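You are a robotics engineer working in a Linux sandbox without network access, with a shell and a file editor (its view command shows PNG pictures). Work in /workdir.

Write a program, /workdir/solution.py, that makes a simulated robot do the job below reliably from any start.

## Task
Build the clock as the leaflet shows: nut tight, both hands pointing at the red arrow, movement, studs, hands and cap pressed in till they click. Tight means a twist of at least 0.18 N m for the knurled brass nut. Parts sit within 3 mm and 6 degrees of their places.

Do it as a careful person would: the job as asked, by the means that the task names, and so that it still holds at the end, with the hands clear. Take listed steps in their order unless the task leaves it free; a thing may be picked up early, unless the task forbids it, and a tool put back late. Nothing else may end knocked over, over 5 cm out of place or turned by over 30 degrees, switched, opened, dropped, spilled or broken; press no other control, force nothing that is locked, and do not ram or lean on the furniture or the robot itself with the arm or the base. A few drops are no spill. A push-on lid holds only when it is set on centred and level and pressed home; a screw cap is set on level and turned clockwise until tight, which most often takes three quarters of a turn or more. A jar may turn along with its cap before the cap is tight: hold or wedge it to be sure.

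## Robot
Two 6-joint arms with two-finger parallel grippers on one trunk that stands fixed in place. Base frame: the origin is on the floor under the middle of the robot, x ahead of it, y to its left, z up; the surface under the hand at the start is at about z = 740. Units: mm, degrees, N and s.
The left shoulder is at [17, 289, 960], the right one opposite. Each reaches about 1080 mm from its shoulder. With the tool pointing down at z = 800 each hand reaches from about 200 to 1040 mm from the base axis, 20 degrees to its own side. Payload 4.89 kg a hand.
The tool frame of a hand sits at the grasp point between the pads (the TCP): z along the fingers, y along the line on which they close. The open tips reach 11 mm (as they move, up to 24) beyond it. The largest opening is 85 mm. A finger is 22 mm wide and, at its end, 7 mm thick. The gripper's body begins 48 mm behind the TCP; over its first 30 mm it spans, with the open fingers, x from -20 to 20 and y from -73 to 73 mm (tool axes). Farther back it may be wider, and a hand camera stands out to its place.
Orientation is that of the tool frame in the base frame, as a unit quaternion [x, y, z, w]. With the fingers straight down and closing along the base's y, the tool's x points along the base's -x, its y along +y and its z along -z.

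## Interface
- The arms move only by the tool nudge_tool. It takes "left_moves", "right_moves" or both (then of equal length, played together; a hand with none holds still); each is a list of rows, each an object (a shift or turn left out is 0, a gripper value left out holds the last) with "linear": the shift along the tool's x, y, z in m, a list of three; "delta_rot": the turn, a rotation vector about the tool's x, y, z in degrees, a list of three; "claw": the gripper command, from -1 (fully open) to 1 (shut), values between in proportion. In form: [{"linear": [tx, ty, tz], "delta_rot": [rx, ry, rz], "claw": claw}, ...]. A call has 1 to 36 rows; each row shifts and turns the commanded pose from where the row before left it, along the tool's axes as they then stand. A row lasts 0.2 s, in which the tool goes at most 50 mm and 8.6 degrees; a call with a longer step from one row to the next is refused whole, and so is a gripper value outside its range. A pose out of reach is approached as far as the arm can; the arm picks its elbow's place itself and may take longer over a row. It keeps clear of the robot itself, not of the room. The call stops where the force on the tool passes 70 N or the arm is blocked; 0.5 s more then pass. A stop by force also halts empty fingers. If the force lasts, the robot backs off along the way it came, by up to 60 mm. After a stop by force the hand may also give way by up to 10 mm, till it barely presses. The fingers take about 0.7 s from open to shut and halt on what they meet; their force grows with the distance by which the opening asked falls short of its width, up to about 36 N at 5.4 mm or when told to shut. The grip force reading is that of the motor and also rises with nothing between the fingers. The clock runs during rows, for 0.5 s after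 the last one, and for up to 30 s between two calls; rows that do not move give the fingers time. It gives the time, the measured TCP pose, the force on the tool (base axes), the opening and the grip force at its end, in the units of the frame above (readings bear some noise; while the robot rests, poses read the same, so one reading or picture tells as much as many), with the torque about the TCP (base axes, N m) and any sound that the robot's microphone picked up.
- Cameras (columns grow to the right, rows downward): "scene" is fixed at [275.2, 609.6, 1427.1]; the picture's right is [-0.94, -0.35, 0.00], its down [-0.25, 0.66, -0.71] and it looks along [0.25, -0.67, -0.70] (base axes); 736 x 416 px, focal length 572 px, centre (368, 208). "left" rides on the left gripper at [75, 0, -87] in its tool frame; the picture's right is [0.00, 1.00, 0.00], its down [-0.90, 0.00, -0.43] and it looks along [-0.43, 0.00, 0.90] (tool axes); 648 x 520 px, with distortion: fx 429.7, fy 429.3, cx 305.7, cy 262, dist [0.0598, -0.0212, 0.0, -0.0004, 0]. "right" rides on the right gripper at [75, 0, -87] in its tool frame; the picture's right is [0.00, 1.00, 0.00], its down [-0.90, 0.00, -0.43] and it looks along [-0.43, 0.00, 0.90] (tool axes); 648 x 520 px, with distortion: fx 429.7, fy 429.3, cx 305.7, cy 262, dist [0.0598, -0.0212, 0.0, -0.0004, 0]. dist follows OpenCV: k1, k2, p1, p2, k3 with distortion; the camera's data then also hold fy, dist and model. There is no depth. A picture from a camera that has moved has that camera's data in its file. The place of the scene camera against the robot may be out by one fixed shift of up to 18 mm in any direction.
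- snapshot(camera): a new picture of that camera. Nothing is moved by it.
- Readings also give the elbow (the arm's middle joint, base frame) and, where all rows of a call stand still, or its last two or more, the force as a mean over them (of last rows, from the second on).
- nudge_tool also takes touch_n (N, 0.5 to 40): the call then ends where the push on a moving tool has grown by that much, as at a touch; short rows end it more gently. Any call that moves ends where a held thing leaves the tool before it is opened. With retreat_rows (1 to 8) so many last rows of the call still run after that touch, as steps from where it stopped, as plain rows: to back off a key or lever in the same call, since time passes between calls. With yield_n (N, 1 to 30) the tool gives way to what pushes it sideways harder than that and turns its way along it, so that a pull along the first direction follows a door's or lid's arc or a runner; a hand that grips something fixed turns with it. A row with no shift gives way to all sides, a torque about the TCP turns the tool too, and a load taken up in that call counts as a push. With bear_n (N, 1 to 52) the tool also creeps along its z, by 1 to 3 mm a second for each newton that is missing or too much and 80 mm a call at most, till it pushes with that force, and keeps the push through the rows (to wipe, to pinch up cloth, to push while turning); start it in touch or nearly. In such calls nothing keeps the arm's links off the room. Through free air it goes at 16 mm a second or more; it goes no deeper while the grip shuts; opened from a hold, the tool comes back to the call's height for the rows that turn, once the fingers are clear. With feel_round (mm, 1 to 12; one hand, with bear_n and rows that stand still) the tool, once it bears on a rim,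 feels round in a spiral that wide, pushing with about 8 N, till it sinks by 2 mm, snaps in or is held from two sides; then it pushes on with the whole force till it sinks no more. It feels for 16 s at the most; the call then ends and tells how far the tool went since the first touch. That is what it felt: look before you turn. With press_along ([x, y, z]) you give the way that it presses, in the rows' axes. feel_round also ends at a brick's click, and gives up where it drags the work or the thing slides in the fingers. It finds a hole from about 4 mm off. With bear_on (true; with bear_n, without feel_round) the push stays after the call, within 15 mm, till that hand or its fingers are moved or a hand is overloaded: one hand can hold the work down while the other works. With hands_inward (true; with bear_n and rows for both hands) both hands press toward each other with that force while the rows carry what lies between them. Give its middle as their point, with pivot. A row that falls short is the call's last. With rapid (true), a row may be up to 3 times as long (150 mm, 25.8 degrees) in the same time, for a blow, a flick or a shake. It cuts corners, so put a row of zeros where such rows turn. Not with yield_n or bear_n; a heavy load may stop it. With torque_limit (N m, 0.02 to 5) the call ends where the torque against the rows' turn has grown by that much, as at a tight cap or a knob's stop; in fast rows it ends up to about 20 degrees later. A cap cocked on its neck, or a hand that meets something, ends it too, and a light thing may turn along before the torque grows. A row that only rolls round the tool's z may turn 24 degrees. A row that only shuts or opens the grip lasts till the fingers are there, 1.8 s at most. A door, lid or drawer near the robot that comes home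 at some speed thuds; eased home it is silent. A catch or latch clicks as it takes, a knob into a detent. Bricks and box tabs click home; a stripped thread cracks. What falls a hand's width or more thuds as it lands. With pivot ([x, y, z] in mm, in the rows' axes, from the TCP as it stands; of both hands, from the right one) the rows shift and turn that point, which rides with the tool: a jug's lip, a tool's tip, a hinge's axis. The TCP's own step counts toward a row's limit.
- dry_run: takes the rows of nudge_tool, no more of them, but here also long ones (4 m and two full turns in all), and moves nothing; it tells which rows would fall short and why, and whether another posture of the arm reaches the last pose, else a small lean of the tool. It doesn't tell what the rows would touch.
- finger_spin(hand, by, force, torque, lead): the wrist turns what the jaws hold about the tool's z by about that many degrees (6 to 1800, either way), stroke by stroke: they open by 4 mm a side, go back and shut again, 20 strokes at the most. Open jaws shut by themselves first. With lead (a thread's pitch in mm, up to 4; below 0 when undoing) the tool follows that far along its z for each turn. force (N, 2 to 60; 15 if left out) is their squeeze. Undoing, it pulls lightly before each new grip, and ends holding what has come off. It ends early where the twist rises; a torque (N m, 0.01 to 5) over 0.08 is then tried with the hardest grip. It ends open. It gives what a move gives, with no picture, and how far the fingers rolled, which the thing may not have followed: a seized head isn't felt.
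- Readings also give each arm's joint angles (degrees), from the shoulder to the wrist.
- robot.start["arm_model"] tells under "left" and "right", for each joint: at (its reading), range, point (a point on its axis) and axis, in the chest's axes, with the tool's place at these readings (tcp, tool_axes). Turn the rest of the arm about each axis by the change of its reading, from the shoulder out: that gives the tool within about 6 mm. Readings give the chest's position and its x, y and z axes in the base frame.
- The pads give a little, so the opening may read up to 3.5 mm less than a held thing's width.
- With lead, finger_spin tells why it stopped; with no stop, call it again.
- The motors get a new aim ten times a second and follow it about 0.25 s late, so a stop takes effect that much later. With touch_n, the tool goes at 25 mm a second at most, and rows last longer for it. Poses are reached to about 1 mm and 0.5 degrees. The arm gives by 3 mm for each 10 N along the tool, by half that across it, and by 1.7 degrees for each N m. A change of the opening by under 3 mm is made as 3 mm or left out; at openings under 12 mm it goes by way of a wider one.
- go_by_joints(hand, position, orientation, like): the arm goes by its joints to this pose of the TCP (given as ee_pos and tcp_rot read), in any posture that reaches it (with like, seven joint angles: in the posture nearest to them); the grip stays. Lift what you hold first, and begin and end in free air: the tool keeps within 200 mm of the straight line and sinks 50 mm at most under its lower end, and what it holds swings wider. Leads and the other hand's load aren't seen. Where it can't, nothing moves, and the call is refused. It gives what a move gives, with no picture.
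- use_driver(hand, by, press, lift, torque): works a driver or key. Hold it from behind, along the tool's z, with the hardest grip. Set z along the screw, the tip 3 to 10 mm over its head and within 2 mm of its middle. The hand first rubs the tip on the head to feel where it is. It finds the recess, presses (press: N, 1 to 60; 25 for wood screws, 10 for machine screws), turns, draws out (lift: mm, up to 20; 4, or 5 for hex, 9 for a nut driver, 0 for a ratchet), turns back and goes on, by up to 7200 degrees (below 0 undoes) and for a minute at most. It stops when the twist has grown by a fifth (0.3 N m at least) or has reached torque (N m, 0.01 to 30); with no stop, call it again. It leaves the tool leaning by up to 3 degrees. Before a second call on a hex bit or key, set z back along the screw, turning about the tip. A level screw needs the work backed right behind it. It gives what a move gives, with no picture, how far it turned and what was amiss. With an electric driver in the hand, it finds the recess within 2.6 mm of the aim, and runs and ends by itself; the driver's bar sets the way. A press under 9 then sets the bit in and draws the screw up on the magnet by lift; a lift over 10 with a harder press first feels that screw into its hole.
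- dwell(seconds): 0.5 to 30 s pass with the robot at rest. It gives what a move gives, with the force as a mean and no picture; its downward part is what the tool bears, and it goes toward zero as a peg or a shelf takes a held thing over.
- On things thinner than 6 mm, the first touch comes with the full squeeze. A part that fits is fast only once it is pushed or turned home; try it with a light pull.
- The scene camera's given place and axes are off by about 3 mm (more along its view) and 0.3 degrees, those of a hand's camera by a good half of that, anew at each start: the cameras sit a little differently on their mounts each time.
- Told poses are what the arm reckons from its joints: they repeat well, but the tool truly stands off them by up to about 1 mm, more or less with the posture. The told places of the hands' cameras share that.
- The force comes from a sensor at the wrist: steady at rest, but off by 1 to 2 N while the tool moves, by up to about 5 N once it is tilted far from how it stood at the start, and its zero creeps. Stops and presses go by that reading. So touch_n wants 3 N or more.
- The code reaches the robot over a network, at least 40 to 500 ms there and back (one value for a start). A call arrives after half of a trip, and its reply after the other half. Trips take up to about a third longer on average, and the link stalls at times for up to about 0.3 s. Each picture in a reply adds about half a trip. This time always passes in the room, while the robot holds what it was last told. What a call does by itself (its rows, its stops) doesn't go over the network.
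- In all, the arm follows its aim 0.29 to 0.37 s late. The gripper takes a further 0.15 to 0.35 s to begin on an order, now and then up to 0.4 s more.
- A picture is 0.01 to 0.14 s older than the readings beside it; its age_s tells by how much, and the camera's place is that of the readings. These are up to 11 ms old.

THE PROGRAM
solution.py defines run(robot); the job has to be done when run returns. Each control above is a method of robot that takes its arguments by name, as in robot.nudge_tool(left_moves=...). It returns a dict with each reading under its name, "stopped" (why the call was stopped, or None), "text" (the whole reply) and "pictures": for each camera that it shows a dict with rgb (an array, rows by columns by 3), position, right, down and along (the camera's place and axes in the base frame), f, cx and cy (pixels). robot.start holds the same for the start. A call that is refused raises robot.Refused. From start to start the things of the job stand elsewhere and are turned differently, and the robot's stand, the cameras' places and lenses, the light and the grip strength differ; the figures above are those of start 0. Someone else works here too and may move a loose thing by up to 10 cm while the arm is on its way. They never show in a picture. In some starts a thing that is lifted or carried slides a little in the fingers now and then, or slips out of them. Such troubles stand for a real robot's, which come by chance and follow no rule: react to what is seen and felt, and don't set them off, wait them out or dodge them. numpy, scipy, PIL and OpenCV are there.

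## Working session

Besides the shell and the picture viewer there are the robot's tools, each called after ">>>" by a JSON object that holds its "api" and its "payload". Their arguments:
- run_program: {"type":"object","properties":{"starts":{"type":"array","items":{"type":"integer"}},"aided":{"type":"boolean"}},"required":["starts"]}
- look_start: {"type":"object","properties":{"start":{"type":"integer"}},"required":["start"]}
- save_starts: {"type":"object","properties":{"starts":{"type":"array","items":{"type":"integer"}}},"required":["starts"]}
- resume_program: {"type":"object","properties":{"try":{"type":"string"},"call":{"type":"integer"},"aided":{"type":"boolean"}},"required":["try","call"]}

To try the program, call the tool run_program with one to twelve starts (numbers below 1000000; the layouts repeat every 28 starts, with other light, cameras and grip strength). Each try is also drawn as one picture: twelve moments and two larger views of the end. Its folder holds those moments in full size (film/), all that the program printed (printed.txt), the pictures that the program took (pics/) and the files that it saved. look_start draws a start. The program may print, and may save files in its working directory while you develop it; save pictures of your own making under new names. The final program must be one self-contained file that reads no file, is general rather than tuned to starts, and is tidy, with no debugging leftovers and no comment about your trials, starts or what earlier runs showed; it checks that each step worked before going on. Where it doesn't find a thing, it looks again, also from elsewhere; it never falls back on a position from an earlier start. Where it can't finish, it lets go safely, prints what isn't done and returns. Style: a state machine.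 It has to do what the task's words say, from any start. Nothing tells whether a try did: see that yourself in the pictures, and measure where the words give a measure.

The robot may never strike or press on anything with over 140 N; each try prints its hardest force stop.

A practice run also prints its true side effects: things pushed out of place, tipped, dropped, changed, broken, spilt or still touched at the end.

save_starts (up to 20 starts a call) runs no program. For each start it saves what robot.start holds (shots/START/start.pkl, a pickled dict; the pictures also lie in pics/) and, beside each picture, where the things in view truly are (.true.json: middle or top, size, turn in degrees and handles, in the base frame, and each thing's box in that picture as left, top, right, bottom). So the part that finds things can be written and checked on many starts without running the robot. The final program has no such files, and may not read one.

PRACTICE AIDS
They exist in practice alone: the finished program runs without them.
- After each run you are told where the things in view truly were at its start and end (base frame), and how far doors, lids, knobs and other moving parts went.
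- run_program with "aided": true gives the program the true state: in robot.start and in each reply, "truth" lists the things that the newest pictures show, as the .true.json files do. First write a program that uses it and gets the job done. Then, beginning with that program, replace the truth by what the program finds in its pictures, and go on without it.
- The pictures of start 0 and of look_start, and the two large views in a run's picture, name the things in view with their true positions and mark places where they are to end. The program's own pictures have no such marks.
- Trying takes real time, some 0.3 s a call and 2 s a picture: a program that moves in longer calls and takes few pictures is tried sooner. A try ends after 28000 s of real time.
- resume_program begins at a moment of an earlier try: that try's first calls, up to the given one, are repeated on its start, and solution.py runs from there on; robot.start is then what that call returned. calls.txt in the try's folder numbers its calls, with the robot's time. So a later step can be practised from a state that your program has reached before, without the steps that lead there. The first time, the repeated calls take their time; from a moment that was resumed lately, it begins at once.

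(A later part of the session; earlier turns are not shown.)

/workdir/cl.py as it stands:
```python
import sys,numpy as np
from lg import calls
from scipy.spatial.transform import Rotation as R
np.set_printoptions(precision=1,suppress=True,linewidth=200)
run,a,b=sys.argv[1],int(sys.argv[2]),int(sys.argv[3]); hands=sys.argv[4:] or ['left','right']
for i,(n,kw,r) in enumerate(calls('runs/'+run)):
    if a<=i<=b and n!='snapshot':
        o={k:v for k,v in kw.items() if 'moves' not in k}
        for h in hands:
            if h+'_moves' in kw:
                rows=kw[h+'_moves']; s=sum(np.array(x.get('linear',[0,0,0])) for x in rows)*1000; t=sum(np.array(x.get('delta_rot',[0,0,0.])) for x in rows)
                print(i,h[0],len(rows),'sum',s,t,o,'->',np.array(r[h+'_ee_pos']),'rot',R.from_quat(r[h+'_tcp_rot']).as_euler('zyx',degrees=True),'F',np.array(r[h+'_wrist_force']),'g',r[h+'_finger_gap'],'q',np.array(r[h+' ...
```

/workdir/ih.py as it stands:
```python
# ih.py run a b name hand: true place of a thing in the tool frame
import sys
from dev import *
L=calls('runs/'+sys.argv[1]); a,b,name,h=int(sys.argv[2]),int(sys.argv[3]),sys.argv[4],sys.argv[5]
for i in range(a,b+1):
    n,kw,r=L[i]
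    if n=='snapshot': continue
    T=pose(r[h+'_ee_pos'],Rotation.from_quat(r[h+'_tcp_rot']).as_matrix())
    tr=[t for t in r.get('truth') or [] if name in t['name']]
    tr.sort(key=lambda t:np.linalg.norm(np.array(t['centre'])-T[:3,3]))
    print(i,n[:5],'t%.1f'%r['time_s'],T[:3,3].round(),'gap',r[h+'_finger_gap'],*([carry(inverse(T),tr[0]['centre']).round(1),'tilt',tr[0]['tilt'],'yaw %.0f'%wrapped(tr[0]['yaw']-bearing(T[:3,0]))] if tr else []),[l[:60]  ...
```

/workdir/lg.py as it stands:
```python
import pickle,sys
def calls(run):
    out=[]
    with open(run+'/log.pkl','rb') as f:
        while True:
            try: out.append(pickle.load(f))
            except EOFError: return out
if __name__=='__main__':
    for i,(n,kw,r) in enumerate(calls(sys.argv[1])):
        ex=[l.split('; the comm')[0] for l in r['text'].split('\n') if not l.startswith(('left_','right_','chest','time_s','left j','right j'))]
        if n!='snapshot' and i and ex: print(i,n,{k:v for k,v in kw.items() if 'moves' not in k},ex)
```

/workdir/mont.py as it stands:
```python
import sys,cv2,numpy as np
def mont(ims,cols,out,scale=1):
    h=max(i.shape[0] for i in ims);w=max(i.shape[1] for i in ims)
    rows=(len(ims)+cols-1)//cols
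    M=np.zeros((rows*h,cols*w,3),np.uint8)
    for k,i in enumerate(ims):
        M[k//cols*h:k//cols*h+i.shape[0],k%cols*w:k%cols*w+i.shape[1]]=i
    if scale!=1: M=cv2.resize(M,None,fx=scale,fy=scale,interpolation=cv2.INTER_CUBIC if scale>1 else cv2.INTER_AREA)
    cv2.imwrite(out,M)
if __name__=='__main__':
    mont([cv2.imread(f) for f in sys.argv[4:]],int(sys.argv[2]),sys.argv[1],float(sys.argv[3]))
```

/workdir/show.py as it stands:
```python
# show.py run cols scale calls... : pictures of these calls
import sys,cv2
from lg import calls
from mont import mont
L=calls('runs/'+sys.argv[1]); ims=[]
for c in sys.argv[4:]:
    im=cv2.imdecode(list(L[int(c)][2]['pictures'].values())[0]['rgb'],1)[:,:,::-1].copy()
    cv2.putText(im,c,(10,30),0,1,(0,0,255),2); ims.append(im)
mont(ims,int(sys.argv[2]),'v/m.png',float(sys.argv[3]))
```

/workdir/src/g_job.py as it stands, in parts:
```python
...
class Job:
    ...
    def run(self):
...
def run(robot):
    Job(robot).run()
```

```bash
cd /workdir; cat > tr.sh <<'E'
#!/bin/bash
# tr.sh run...: troubles and the unusual
for r in "$@"; do echo "== $r"; grep -v "^\[[0-9]*\]    \|^\[[0-9]*\] [A-Z_]* " runs/$r/notes.txt | sed 's/ stud at//g; s/ o.clock//g' | cut -c1-150; grep "SET_ASIDE [a-z].* t[0-9]\|PRESS\|twist_nut\|feel_in\|crack\|thud\|Trace" runs/$r/notes.txt | grep -v "G(" | sed 's/it sank and bears again, or is held from two sides/sank/; s/ stud at//; s/ o.clock//; s/  */ /g' | cut -c1-70 | tr '\n' ';'; echo; done
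E
chmod +x tr.sh; ./tr.sh 024_start0 024_start1 024_start7 024_start15
```

```text
== 024_start0
[297] orange 5: the fingers closed to 0 mm, not to 6 mm
[515] The clock is built.
[147] twist_nut True 0.28;[149] PRESS nut t345;[359] feel_in [-0.1, -0.6, -6.2] | snap | sank z782.4;[411] feel_in [-0.5, -0.1, 0.0] z781.8;[425] SET_ASIDE orange 11 t922;[452] feel_in [-0.2, 0.2, -6.0] | snap | sank z782.6;
== 024_start1
[207] teal 9: the teal stud has been moved
[273] orange 2: it slipped out of the fingers
[518] The clock is built.
[139] twist_nut True 0.35;[141] PRESS nut t270;[179] feel_in [-0.4, 0.1, 0.1] z782.2;[389] feel_in [-0.5, 0.2, 0.0] z783.6;[429] SET_ASIDE orange 11 t767;[456] feel_in [-0.5, -0.1, -5.9] | snap | sank z782.6;[475] feel_in [-1.1, -1.1, -1.0] | snap | sank z804.3;
== 024_start7
[400] orange 11: none is in sight that can be grasped
[416] orange 11: none is in sight that can be grasped
[427] orange 11: none is in sight that can be grasped
[438] Not done: orange 11, hour hand, minute hand, cap
[38] feel_in [-1.0, 0.8, -0.6] z791.1;[140] twist_nut True 0.14;[142] PRESS nut t348;[198] feel_in [-2.3, -1.1, -0.1] z785.1;[370] SET_ASIDE orange 10 t830;[397] feel_in [-0.2, -0.9, -9.6] | snap | sank z780.7;
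== 024_start15
[336] orange 8: it slipped out of the fingers
[414] orange 11: none is in sight that can be grasped
[426] orange 11: none is in sight that can be grasped
[437] orange 11: none is in sight that can be grasped
[448] orange 11: none is in sight that can be grasped
[448] Not done: orange 11, hour hand, minute hand, cap
[46] feel_in [-0.2, -0.1, -9.5] | snap | sank z787.6;[147] twist_nut True 0.15;[149] PRESS nut t328;[222] feel_in [-0.4, -0.2, 0.0] z784.2;[321] feel_in [-1.0, -0.5, -1.4] | snap | sank z785.0;[383] SET_ASIDE orange 10 t806;[410] feel_in [0.0, -0.5, -0.2] z784.2;
```

```bash
cd /workdir; python3 - <<'E'
from lg import calls
import numpy as np
for s,a in ((0,147),(1,139),(7,140),(15,147)):
    L=calls('runs/024_start%d'%s)
    h='right' if 'right_moves' in L[a][1] else 'left'
    print(s,L[a][2][h+'_grasp_force'],[(L[i][2][h+'_torque'][2],round(L[i][2][h+'_joint angles'][6]),str(L[i][2]['stopped'])[:18]) for i in range(a-15,a+1)])
    print([(i,r['stopped'][:150]) for i,(n,k,r) in enumerate(L) if r.get('stopped') and 'touch_n' not in k and 'feel_round' not in k and 'torque_limit' not in k or 'passed' in str(r.get('stopped'))])
    print([(i,l) for i,(n,k,r) in enumerate(L) for l in r['text'].split('\n') if l.startswith('heard') and 'snap' not in l])
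E
grep -n -B12 "closed to 0" runs/024_start0/notes.txt | cut -c1-170
```

```text
0 35.6 [(-0.11, 54, 'stopped in row 14 '), (0.01, 53, 'None'), (-0.03, -163, 'None'), (-0.01, -163, 'None'), (0.0, -163, 'None'), (-0.11, -156, 'stopped in row 4 ('), (0.2, -153, 'None'), (0.15, -149, 'None'), (0.19, -145, 'None'), (0.2, -141, 'None'), (0.21, -137, 'None'), (0.2, -133, 'None'), (0.14, -129, 'None'), (0.18, -125, 'None'), (0.26, -121, 'None'), (0.28, -117, 'None')]
[(385, 'stopped in row 14 (right hand): the force on the tool passed its limit at 70 N (the readings are from after the stop); the commanded pose is now the m')]
[]
1 44.1 [(-0.38, 59, 'stopped in row 14 '), (0.02, 57, 'None'), (0.02, -163, 'None'), (0.03, -163, 'None'), (0.02, -163, 'None'), (-0.33, -162, 'stopped in row 2 ('), (0.38, -160, 'None'), (0.29, -156, 'None'), (0.36, -152, 'None'), (0.39, -148, 'None'), (0.31, -144, 'None'), (0.28, -140, 'None'), (0.27, -136, 'None'), (0.33, -132, 'None'), (0.46, -128, 'None'), (0.35, -124, 'None')]
[(273, 'stopped in row 3 (right hand): the held thing left the tool; the commanded pose is now the measured one')]
[]
7 22.7 [(-0.07, 50, 'stopped in row 13 '), (-0.02, 49, 'None'), (-0.01, -163, 'None'), (-0.03, -163, 'None'), (-0.02, -163, 'None'), (-0.2, -150, 'stopped in row 8 ('), (0.14, -146, 'None'), (0.15, -142, 'None'), (0.14, -138, 'None'), (0.14, -134, 'None'), (0.18, -130, 'None'), (0.17, -126, 'None'), (0.13, -122, 'None'), (0.11, -118, 'None'), (0.14, -114, 'None'), (0.14, -110, 'None')]
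[]
[]
15 30.1 [(-0.09, 54, 'stopped in row 13 '), (0.02, 53, 'None'), (0.0, -163, 'None'), (0.03, -163, 'None'), (0.03, -163, 'None'), (-0.16, -152, 'stopped in row 7 ('), (0.16, -149, 'None'), (0.17, -145, 'None'), (0.17, -141, 'None'), (0.13, -137, 'None'), (0.11, -133, 'None'), (0.14, -129, 'None'), (0.2, -125, 'None'), (0.17, -121, 'None'), (0.16, -117, 'None'), (0.15, -113, 'None')]
[(335, 'stopped in row 11 (right hand): the held thing left the tool; the commanded pose is now the measured one')]
[(335, 'heard: thud')]
203-[285]    touch 28N 21.7 stop heard: snap
204-[287] CHECK orange stud at 4 o'clock t616
205-[288]    locate_dial True [655.7 -22.  739.9] b-91.4
206-[288]    fit_seat orange stud at 4 o'clock m0.09 d0.2 turn 0.0
207-[288]    errand G(left PASS_ON c17 open21 lean2 oran([495.3 135.6 748.1] t92 b57 m0.05))
208-[288] LOOK orange stud at 5 o'clock t616
209-[292]    look_closer oran([495.5 135.8 748.2] t92 b57 m0.03) err[2.3 0.6 0. ] y57 t92
210-[292]     G(left PASS_ON c17 open21 lean2 oran([495.5 135.8 748.2] t92 b57 m0.03))
211-[292] PICK orange stud at 5 o'clock t624
212-[294]    adjust [ 0.1 -0.1 -0.1] m0.02
213-[296]    touch 5N 0.3 
214-[297]    grip left 0.0 29N
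215:[297] orange stud at 5 o'clock: the fingers closed to 0 mm, not to 6 mm
```

```bash
cd /workdir; python3 - <<'E'
from lg import calls
import numpy as np
for s,a in ((0,147),(1,139),(7,140),(15,147)):
    L=calls('runs/024_start%d'%s)
    h='right' if 'right_moves' in L[a][1] else 'left'
    def nut(i):
        T=L[i][2].get('truth') or []
        n=[t['yaw'] for t in T if 'nut' in t['name']]; d=[t['yaw'] for t in T if 'dial' in t['name']]
        return n,d
    print(s,[(i,*nut(i)) for i in range(a-42,a+1) if h+'_torque' in L[i][2] and (i>a-17 or 'torque_limit' in L[i][1])][:30])
print(L[a-10][2]['text'])
E
ls exp
```

```text
0 [(108, [], [179.0]), (112, [], [179.0]), (116, [], [179.0]), (120, [], [179.0]), (124, [], [179.0]), (128, [], [179.0]), (131, [], [179.0]), (132, [], [179.0]), (133, [], [179.0]), (134, [], [179.0]), (135, [], [179.0]), (136, [], [179.0]), (137, [], [179.0]), (138, [], [179.0]), (139, [], [179.0]), (140, [], [179.0]), (141, [], [179.0]), (142, [], [179.0]), (143, [], [179.0]), (144, [], [179.0]), (145, [], [179.0]), (146, [], [179.0]), (147, [], [179.0])]
1 [(100, [], [-90.0]), (104, [], [-90.0]), (108, [], [-90.0]), (112, [], [-90.0]), (116, [], [-90.0]), (120, [], [-90.0]), (123, [], [-90.0]), (124, [], [-90.0]), (125, [], [-90.0]), (126, [], [-90.0]), (127, [], [-90.0]), (128, [], [-90.0]), (129, [], [-90.0]), (130, [], [-90.0]), (131, [], [-90.0]), (132, [], [-90.0]), (133, [], [-90.0]), (134, [], [-90.0]), (135, [], [-90.0]), (136, [], [-90.0]), (137, [], [-90.0]), (138, [], [-90.0]), (139, [], [-90.0])]
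7 [(101, [], [19.0]), (105, [], [19.0]), (109, [], [19.0]), (113, [], [19.0]), (117, [], [19.0]), (121, [], [19.0]), (124, [], [19.0]), (125, [], [19.0]), (126, [], [19.0]), (127, [], [19.0]), (128, [], [19.0]), (129, [], [19.0]), (130, [], [19.0]), (131, [], [19.0]), (132, [], [19.0]), (133, [], [19.0]), (134, [], [19.0]), (135, [], [19.0]), (136, [], [19.0]), (137, [], [19.0]), (138, [], [19.0]), (139, [], [19.0]), (140, [], [19.0])]
15 [(108, [], [0.0]), (112, [], [0.0]), (116, [], [0.0]), (120, [], [0.0]), (124, [], [0.0]), (128, [], [0.0]), (131, [], [0.0]), (132, [], [0.0]), (133, [], [0.0]), (134, [], [0.0]), (135, [], [0.0]), (136, [], [0.0]), (137, [], [0.0]), (138, [], [0.0]), (139, [], [0.0]), (140, [], [0.0]), (141, [], [0.0]), (142, [], [0.0]), (143, [], [0.0]), (144, [], [0.0]), (145, [], [0.0]), (146, [], [0.0]), (147, [], [0.0])]
time_s: 308.6
left_ee_pos: [429.3, 429.0, 1001.0]
left_tcp_rot: [-0.001, 1.0, -0.001, 0.0]
left_wrist_force: [-0.1, 0.4, 0.1]
left_torque: [-0.07, -0.02, 0.0]
left_finger_gap: 67.6
left_grasp_force: 0.1
left_joint angles: [-22.7, -17.5, 0.0, 125.7, 108.1, 89.9, -22.7]
left_elbow: [-55.2, 364.0, 1364.9]
right_ee_pos: [575.6, 46.7, 796.6]
right_tcp_rot: [1.0, 0.029, 0.001, 0.0]
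right_wrist_force: [0.6, 0.1, 0.6]
right_torque: [0.02, 0.11, -0.16]
right_finger_gap: 27.6
right_grasp_force: 29.6
right_joint angles: [31.1, 40.5, 0.0, 88.1, 128.7, 90.0, -152.2]
right_elbow: [292.7, -271.8, 1282.8]
right joints allow a turn about the tool's z of: [320.0, -20.0]
chest position: [-0.0, 0.2, 960.2]
chest axes: [[1.0, 0.0, 0.0], [0.0, 1.0, 0.0], [0.0, 0.0, 1.0]]
stopped in row 7 (right hand): the torque grew by the amount asked; the commanded pose is now the measured one
common.py
e1.py
e2.py
e3.py
e4.py
few.py
hard.py
s1.py
trace.py
```

```bash
cd /workdir; python3 ih.py 024_start0 293 299 orange left; python3 cl.py 024_start0 293 297 left; python3 cl.py 024_start0 378 390; grep "^\[3[789]" runs/024_start0/notes.txt | cut -c1-150 | head -32;  python3 show.py 024_start0 3 0.7 290 292 294
```

```text
293 nudge t628.5 [489. 126. 812.] gap 20.3 [-16.6   1.2  63.5] tilt 92 yaw 180 []
295 nudge t630.6 [489. 126. 797.] gap 20.3 [23.3 34.2 49.6] tilt 92 yaw 147 []
296 nudge t633.1 [490. 126. 767.] gap 20.3 [52.3 62.7 20.8] tilt 92 yaw -128 []
297 nudge t634.8 [489. 126. 767.] gap 0.0 [52.3 62.7 20.5] tilt 92 yaw -128 []
298 nudge t637.0 [489. 126. 767.] gap 8.1 [52.3 62.7 20.5] tilt 92 yaw -128 []
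299 nudge t638.8 [489. 126. 827.] gap 8.1 [50.1 62.7 80.4] tilt 92 yaw -128 []
293 l 10 sum [50.1 15.8 25. ] [  1.2   1.4 -77.2] {} -> [489.3 125.6 812.1] rot [122.8  -1.2 178.1] F [-0.1 -0.4  0.6] g 20.3 q [139.9  87.7  75.6] None
295 l 1 sum [-0.5 -0.  15.2] [-0.  -0.   0.3] {} -> [489.4 125.7 796.6] rot [122.8  -1.3 178. ] F [-0.1 -0.7  0.1] g 20.3 q [142.1  87.7  75.5] None
296 l 7 sum [-1.  0. 30.] [-0. -0.  0.] {'touch_n': 5.0} -> [489.5 125.6 766.6] rot [122.8  -1.3 178. ] F [-0.6 -0.5  0.4] g 20.3 q [146.8  87.7  75.5] None
297 l 1 sum [0 0 0] [0. 0. 0.] {} -> [489.4 125.5 766.7] rot [122.9  -1.1 178.4] F [ 0.1 -0.7  0.1] g 0.0 q [146.9  88.2  75.8] None
378 l 1 sum [0 0 0] [0. 0. 0.] {} -> [519.5  26.1 859.3] rot [-90.1   0.  135.1] F [1.4 0.  2.9] g 20.0 q [157.9  46.1 -75.1] None
379 r 2 sum [  0.    0.1 -40. ] [0. 0. 0.] {} -> [519.3 -42.1 902.4] rot [-179.8   -0.3 -135.2] F [-0.2 -0.4  1.3] g 15.1 q [148.9  45.8  12.4] None
380 l 1 sum [  0.   0. -45.] [0. 0. 0.] {} -> [519.4  58.2 891.4] rot [-90.1   0.  135.1] F [1.9 0.2 2.6] g 20.0 q [149.3  45.5 -80.2] None
380 r 1 sum [  0.   0. -45.] [0. 0. 0.] {} -> [519.5 -74.1 933.8] rot [-179.8   -0.3 -135.2] F [-0.3 -0.3  0.8] g 15.1 q [139.6  45.4   7.1] None
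381 l 12 sum [ 223.1  139.9 -249. ] [-32.2  33.6 -86.7] {} -> [ 429.3  429.5 1000.3] rot [-179.8   -0.   179.7] F [ 0.8 -1.  -0.7] g 20.0 q [108.2  89.7 -23.1] None
381 r 12 sum [-185.4   91.8  130.1] [ 41.5 -12.2  33.2] {} -> [724.9  13.7 822.9] rot [-148.4   -0.3 -179.7] F [0.6 0.  0.7] g 15.1 q [114.8  89.6  54.8] None
383 r 3 sum [ 0.6  0.1 23.6] [ 0. -0. -0.] {} -> [723.9  14.5 798.6] rot [-148.4   -0.3 -179.7] F [ 0.4 -0.2  0.3] g 15.1 q [117.3  89.6  54.8] None
384 r 9 sum [-0.1 -0.  21.9] [ 0. -0. -0.] {'touch_n': 7.0} -> [724.2  14.4 783.9] rot [-148.4   -0.3 -179.7] F [ 0.2 -0.1  2.2] g 15.1 q [118.7  89.6  54.8] stopped in row 9 (right hand): the force on the tool changed by as muc
385 r 17 sum [-0.2 -0.1 24.2] [0. 0. 0.] {'touch_n': 28.0} -> [724.5  14.2 779.7] rot [-148.5   -0.1 -180. ] F [-2.9 -1.9  4. ] g 15.1 q [119.2  89.9  55. ] stopped in row 14 (right hand): the force on the tool passed its limit
386 r 1 sum [0 0 0] [0. 0. 0.] {} -> [724.4  14.1 779.6] rot [-148.5   -0.1 -180. ] F [ 0.5 -0.2  1. ] g 26.1 q [119.3  89.9  55. ] None
387 r 3 sum [  0.1  -0.  -55. ] [0. 0. 0.] {} -> [725.1  14.3 834.5] rot [-148.5   -0.1 -179.9] F [ 0.2 -0.2 -0.3] g 26.1 q [113.8  89.9  55. ] None
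389 l 15 sum [ -43.  -139.9  164.3] [-0. -0. -0.] {} -> [471.9 289.4 836.2] rot [-179.8   -0.1 -180. ] F [-0.1 -1.3  0.1] g 85.3 q [140.4  90.   -0.7] None
389 r 15 sum [ 150.8 -504.4 -165.6] [  0.   -0.1 -31.5] {} -> [ 429.8 -429.6  999.1] rot [-179.8    0.1 -179.7] F [ 0.8  0.4 -0.7] g 26.1 q [108.4  89.6 -22.8] None
[37]    touch 6N -0.6 
[38]    grip right 9.6 35N
[370]    touch 5N 0.8 
[371]    grip left 6.1 34N
[372] HAND_OVER orange stud at 8 o'clock t792
[375]    fit_held moved [ 1.  -0.7  0.1] turn 0.0 m0.10 err[-0.3 -1.6  1.1] y92 t45
[376]    touch 6N 0.3 
[377]    grip right 15.1 36N
[380] SET_IN orange stud at 8 o'clock t807
[382]    locate_dial True [655.6 -22.3 740.3] b-91.3
[382]    fit_held moved [-0.4 -0.2 -0. ] turn 0.0 m0.05 err[-0.7 -0.1 -0.2] y60 t1
[384]    touch 7N 6.5 stop
[385]    touch 28N 20.0 stop heard: snap
[387] CHECK orange stud at 8 o'clock t824
[388]    locate_dial True [655.9 -22.2 739.8] b-91.4
[388]    fit_seat orange stud at 8 o'clock m0.06 d0.2 turn 0.0
[388]    errand G(left PASS_ON c17 open21 lean2 oran([560.1 286.2 748. ] t92 b142 m0.06))
[388] LOOK orange stud at 10 o'clock t824
[392]    look_closer oran([560.7 286.6 747.4] t92 b142 m0.03) err[-0.1  1.4 -0.8] y142 t92
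[392]     G(left PASS_ON c17 open21 lean2 oran([560.7 286.6 747.4] t92 b142 m0.03))
[392] PICK orange stud at 10 o'clock t833
[394]    adjust [-0.1  0.1  0.1] m0.05
[396]    touch 5N 0.1 
[397]    grip left 6.1 34N
[398] HAND_OVER orange stud at 10 o'clock t848
```

View /workdir/v/m.png

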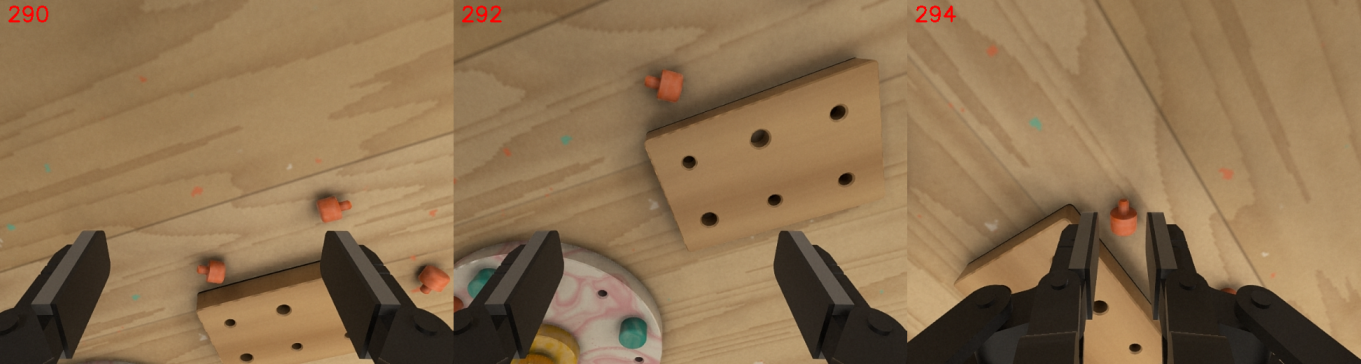

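```bash
cd /workdir; cat > pu.py <<'E'
from lg import calls
import numpy as np,re,sys
for run in sys.argv[1:]:
    L=calls('runs/'+run); o=[]
    for i,(n,k,r) in enumerate(L):
        if k.get('touch_n',0)>10:
            h='right' if 'right_moves' in k else 'left'
            j=i-1
            while h+'_ee_pos' not in L[j][2]: j-=1
            o.append('%d:%.0fN r%s dz%.1f g%.0f%s'%(i,k['touch_n'],re.search(r'row (\d+)',r['stopped']).group(1) if r['stopped'] else '-',L[j][2][h+'_ee_pos'][2]-r[h+'_ee_pos'][2],r[h+'_finger_gap'],' S' if 'snap' in r['text'] else ''))
    print(run,' | '.join(o))
E
python3 pu.py 024_start0 024_start1 024_start7 024_start15; python3 - <<'E'
from lg import calls
print(calls('runs/024_start0')[385][2]['text'][-700:])
E
for s in 0 1 7 15; do grep "touch 7N" runs/024_start$s/notes.txt | awk '{printf "%.1f%s ", $4-6, ($6=="heard:"?"S":"")}'; echo; done
```

```text
024_start0 46:28N r15 dz4.9 g10 S | 169:28N r15 dz6.2 g20 S | 187:28N r12 dz2.3 g20 S | 205:28N r12 dz2.7 g20 S | 223:28N r13 dz1.9 g21 S | 241:28N r13 dz3.7 g15 S | 259:28N r13 dz3.2 g15 S | 285:28N r12 dz2.5 g15 S | 333:28N r13 dz3.4 g15 S | 385:28N r14 dz4.2 g15 S | 412:28N r13 dz1.9 g15 S | 471:28N r14 dz4.4 g17 S | 490:28N r14 dz3.3 g14 S | 508:28N r17 dz9.0 g15 S
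024_start1 38:28N r11 dz1.2 g10 S | 161:28N r12 dz1.2 g21 S | 180:28N r12 dz1.1 g21 S | 198:28N r11 dz0.9 g20 S | 242:28N r12 dz1.6 g20 S | 260:28N r12 dz1.3 g15 S | 301:28N r12 dz1.4 g15 S | 319:28N r12 dz2.0 g15 S | 337:28N r11 dz0.9 g15 S | 363:28N r11 dz1.7 g15 S | 390:28N r9 dz1.4 g15 S | 416:28N r12 dz1.2 g15 S | 494:28N r11 dz1.5 g14 S
024_start7 39:28N r13 dz3.4 g9 S | 162:28N r14 dz3.2 g21 S | 180:28N r15 dz3.3 g21 S | 199:28N r16 dz4.7 g21 S | 217:28N r13 dz3.6 g20 S | 235:28N r14 dz2.8 g15 S | 253:28N r15 dz4.3 g15 S | 275:28N r15 dz3.0 g15 S | 301:28N r16 dz5.6 g15 S | 331:28N r14 dz3.4 g15 S | 357:28N r14 dz2.9 g15 S
024_start15 169:28N r13 dz4.0 g20 S | 204:28N r13 dz3.2 g20 S | 223:28N r13 dz3.9 g21 S | 241:28N r13 dz3.6 g15 S | 259:28N r13 dz3.4 g15 S | 277:28N r13 dz3.0 g15 S | 295:28N r13 dz2.8 g15 S | 370:28N r13 dz3.8 g15 S | 411:28N r13 dz3.8 g15 S
63.8, 1364.9]
right_ee_pos: [724.5, 14.2, 779.7]
right_tcp_rot: [0.271, 0.962, 0.0, -0.001]
right_wrist_force: [-2.9, -1.9, 4.0]
right_torque: [-0.05, 0.05, -0.04]
right_finger_gap: 15.1
right_grasp_force: 35.9
right_joint angles: [23.4, 53.4, 0.0, 65.9, 119.2, 89.9, 55.0]
right_elbow: [370.0, -278.1, 1213.8]
right joints allow a turn about the tool's z of: [120.0, -230.0]
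chest position: [-0.1, -0.0, 960.0]
chest axes: [[1.0, 0.0, 0.0003], [0.0, 1.0, 0.0001], [-0.0003, -0.0001, 1.0]]
heard: snap
stops so far: 1, the hardest at 70 N
stopped in row 14 (right hand): the force on the tool passed its limit at 70 N (the readings are from after the stop); the commanded pose is now the measured one
1.6 0.2 0.1 0.7 2.3 0.2 0.5 0.4 0.9 0.4 -0.4 1.3 4.9 0.5 4.7 5.9 2.0 0.6 1.5 
0.8 0.2 0.1 0.5 1.0 5.0 0.6 1.3 0.5 0.9 1.5 0.7 1.7 4.8 1.5 5.6 5.6 0.8 -1.2S 
6.2 0.0 -0.3 -4.1 0.3 1.0 5.7 0.6 0.6 1.2 1.2 1.3 0.6 0.9 7.1 
6.3 0.3 -0.2 -5.2 1.6 2.2S 0.6 5.3 1.1 1.6 0.3 0.3 4.1 0.3 2.7 
```

```bash
cd /workdir; for s in 7 15; do grep -A9 "SET_IN nut" runs/024_start$s/notes.txt | cut -c1-100; done; python3 cl.py 024_start7 84 92 right | cut -c1-220; grep -n "friction\|torque" exp/e*.py | head -20
```

```text
[86] SET_IN nut t206
[88]    locate_dial True [694.2 -21.6 740.9] b108.9
[88]    fit_held moved [-3.8  0.2  5.2] turn 0.0 m0.10
[90]    touch 7N 1.9 
[92] TIGHTEN nut t221
[94]    locate_dial True [691.7 -21.8 740.8] b108.9
[96]    touch 4N 12.3 stop
[96]    feel_top 8.30
[100]    grip right 27.6 23N
[100]    take_nut left 8.3 ahead 326 z 805.3
[93] SET_IN nut t196
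[95]    locate_dial True [576.5  47.8 740.2] b90.7
[95]    fit_held moved [-3.8  0.3  4.7] turn 0.0 m0.07
[97]    touch 7N 0.8 stop
[99] TIGHTEN nut t209
[101]    locate_dial True [575.3  46.6 740.3] b90.7
[103]    touch 4N 12.6 stop
[103]    feel_top 8.64
[107]    grip right 28.0 30N
[107]    take_nut left 8.6 ahead 326 z 805.0
84 r 7 sum [ 0.1 -0.1 30. ] [0.  0.1 0. ] {'touch_n': 5.0} -> [ 792.2 -377.5  765.3] rot [ 179.9    0.3 -179.9] F [-0.7 -0.6  0.3] g 38.0 q [128.4  89.9  -7.3] None
85 r 1 sum [0 0 0] [0. 0. 0.] {} -> [ 792.2 -377.5  765.4] rot [179.9  -0.2 180. ] F [-0.5 -0.2  0.5] g 28.0 q [127.5  90.   -7.3] None
86 r 3 sum [ -0.   0. -45.] [0. 0. 0.] {} -> [ 792.2 -377.5  810.3] rot [179.9  -0.2 180. ] F [-0.5 -0.2 -0.9] g 28.0 q [122.9  90.   -7.3] None
87 r 12 sum [ 51.2 409.2 -45.9] [  0.    0.2 -18.9] {} -> [680.9  20.1 857.3] rot [161.   -0.3 179.9] F [-1.2 -0.2 -0.2] g 27.6 q [114.7  89.9   6.2] None
89 r 4 sum [  3.9 -44.9  18.7] [ 0. -0.  0.] {} -> [691.8 -22.4 838.7] rot [161.   -0.3 179.9] F [ 0.   0.  -0.4] g 27.6 q [118.3  89.9   2.8] None
90 r 14 sum [-0.  -0.  34.1] [ 0. -0.  0.] {'touch_n': 7.0} -> [692.9 -22.4 805.9] rot [ 161.    -0.1 -179.9] F [2.6 1.  0.9] g 27.6 q [122.1  89.9   2.8] None
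91 r 1 sum [0 0 0] [0. 0. 0.] {} -> [691.9 -22.4 805.2] rot [ 161.    -0.4 -179.9] F [-0.2 -0.1  0. ] g 38.0 q [121.9  89.9   2.8] None
92 r 3 sum [  0.2   0.  -55. ] [0. 0. 0.] {} -> [691.9 -22.3 859.4] rot [ 161.    -0.4 -179.9] F [ 0.2 -0.2  0.1] g 38.0 q [116.1  89.9   2.8] None
exp/e2.py:36:        rig.call('finger_spin',hand=h,by=720,force=25,torque=0.25,lead=1.5); rep(rig,h,'spin'); save(rig,h,f'spin{i}')
exp/e3.py:48:        rig.follow({h:[a@pose((0,0,2.0),np.eye(3))]*2+[a@pose((0,0,2.0+0.1*(k+1)),turn(Z,24*(k+1))) for k in range(13)]},torque_limit=0.15); rep(rig,h,'turn'); print(rig.angles(h))
exp/e3.py:55:    rig.follow({h:[a@pose((0,0,2.0),np.eye(3))]*2+[a@pose((0,0,2.0+0.03*(k+1)),turn(Z,9*(k+1))) for k in range(34)]},torque_limit=0.08); rep(rig,h,'turn'); print(rig.angles(h))
exp/e3.py:59:        rig.call('nudge_tool',right_moves=[{'delta_rot':[0,0,6]},{},{}]); print('q6',rig.angles(h)[5],'T',rig.readings['right_torque'][2],'F',rig.force(h)[2],rig.tool(h)[2,3],extra(rig.readings)[:2])
exp/e3.py:60:        if rig.readings['right_torque'][2]>0.36: break
exp/e4.py:48:        rig.follow({h:[a@pose((0,0,2.0),np.eye(3))]*2+[a@pose((0,0,2.0+0.1*(k+1)),turn(Z,24*(k+1))) for k in range(13)]},torque_limit=0.15); rep(rig,h,'turn'); print(rig.angles(h))
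exp/e4.py:55:    rig.follow({h:[a@pose((0,0,2.0),np.eye(3))]*2+[a@pose((0,0,2.0+0.03*(k+1)),turn(Z,9*(k+1))) for k in range(34)]},torque_limit=0.08); rep(rig,h,'turn'); print(rig.angles(h))
exp/e4.py:60:        print(tag,'q6',rig.angles(h)[5],'T',rig.readings['right_torque'][2],'F',rig.force(h)[2],rig.tool(h)[2,3],rig.gap(h),rig.readings['right_grasp_force'],[(x['name'][:8],x['centre'],x['yaw']) for x in t if x['name'][:4] in ('knur','marb','yell')])
exp/e4.py:63:        r=rig.call('nudge_tool',right_moves=[{'delta_rot':[0,0,rate]}]*(15 if rate<3 else 5),torque_limit=lim); tr('lim %.2f %d %s'%(lim,rate,str(r['stopped'])[:17]))
exp/e4.py:68:        r=rig.call('finger_spin',hand=h,by=90,force=60,torque=t); print(extra(r)); tr('spin')
```

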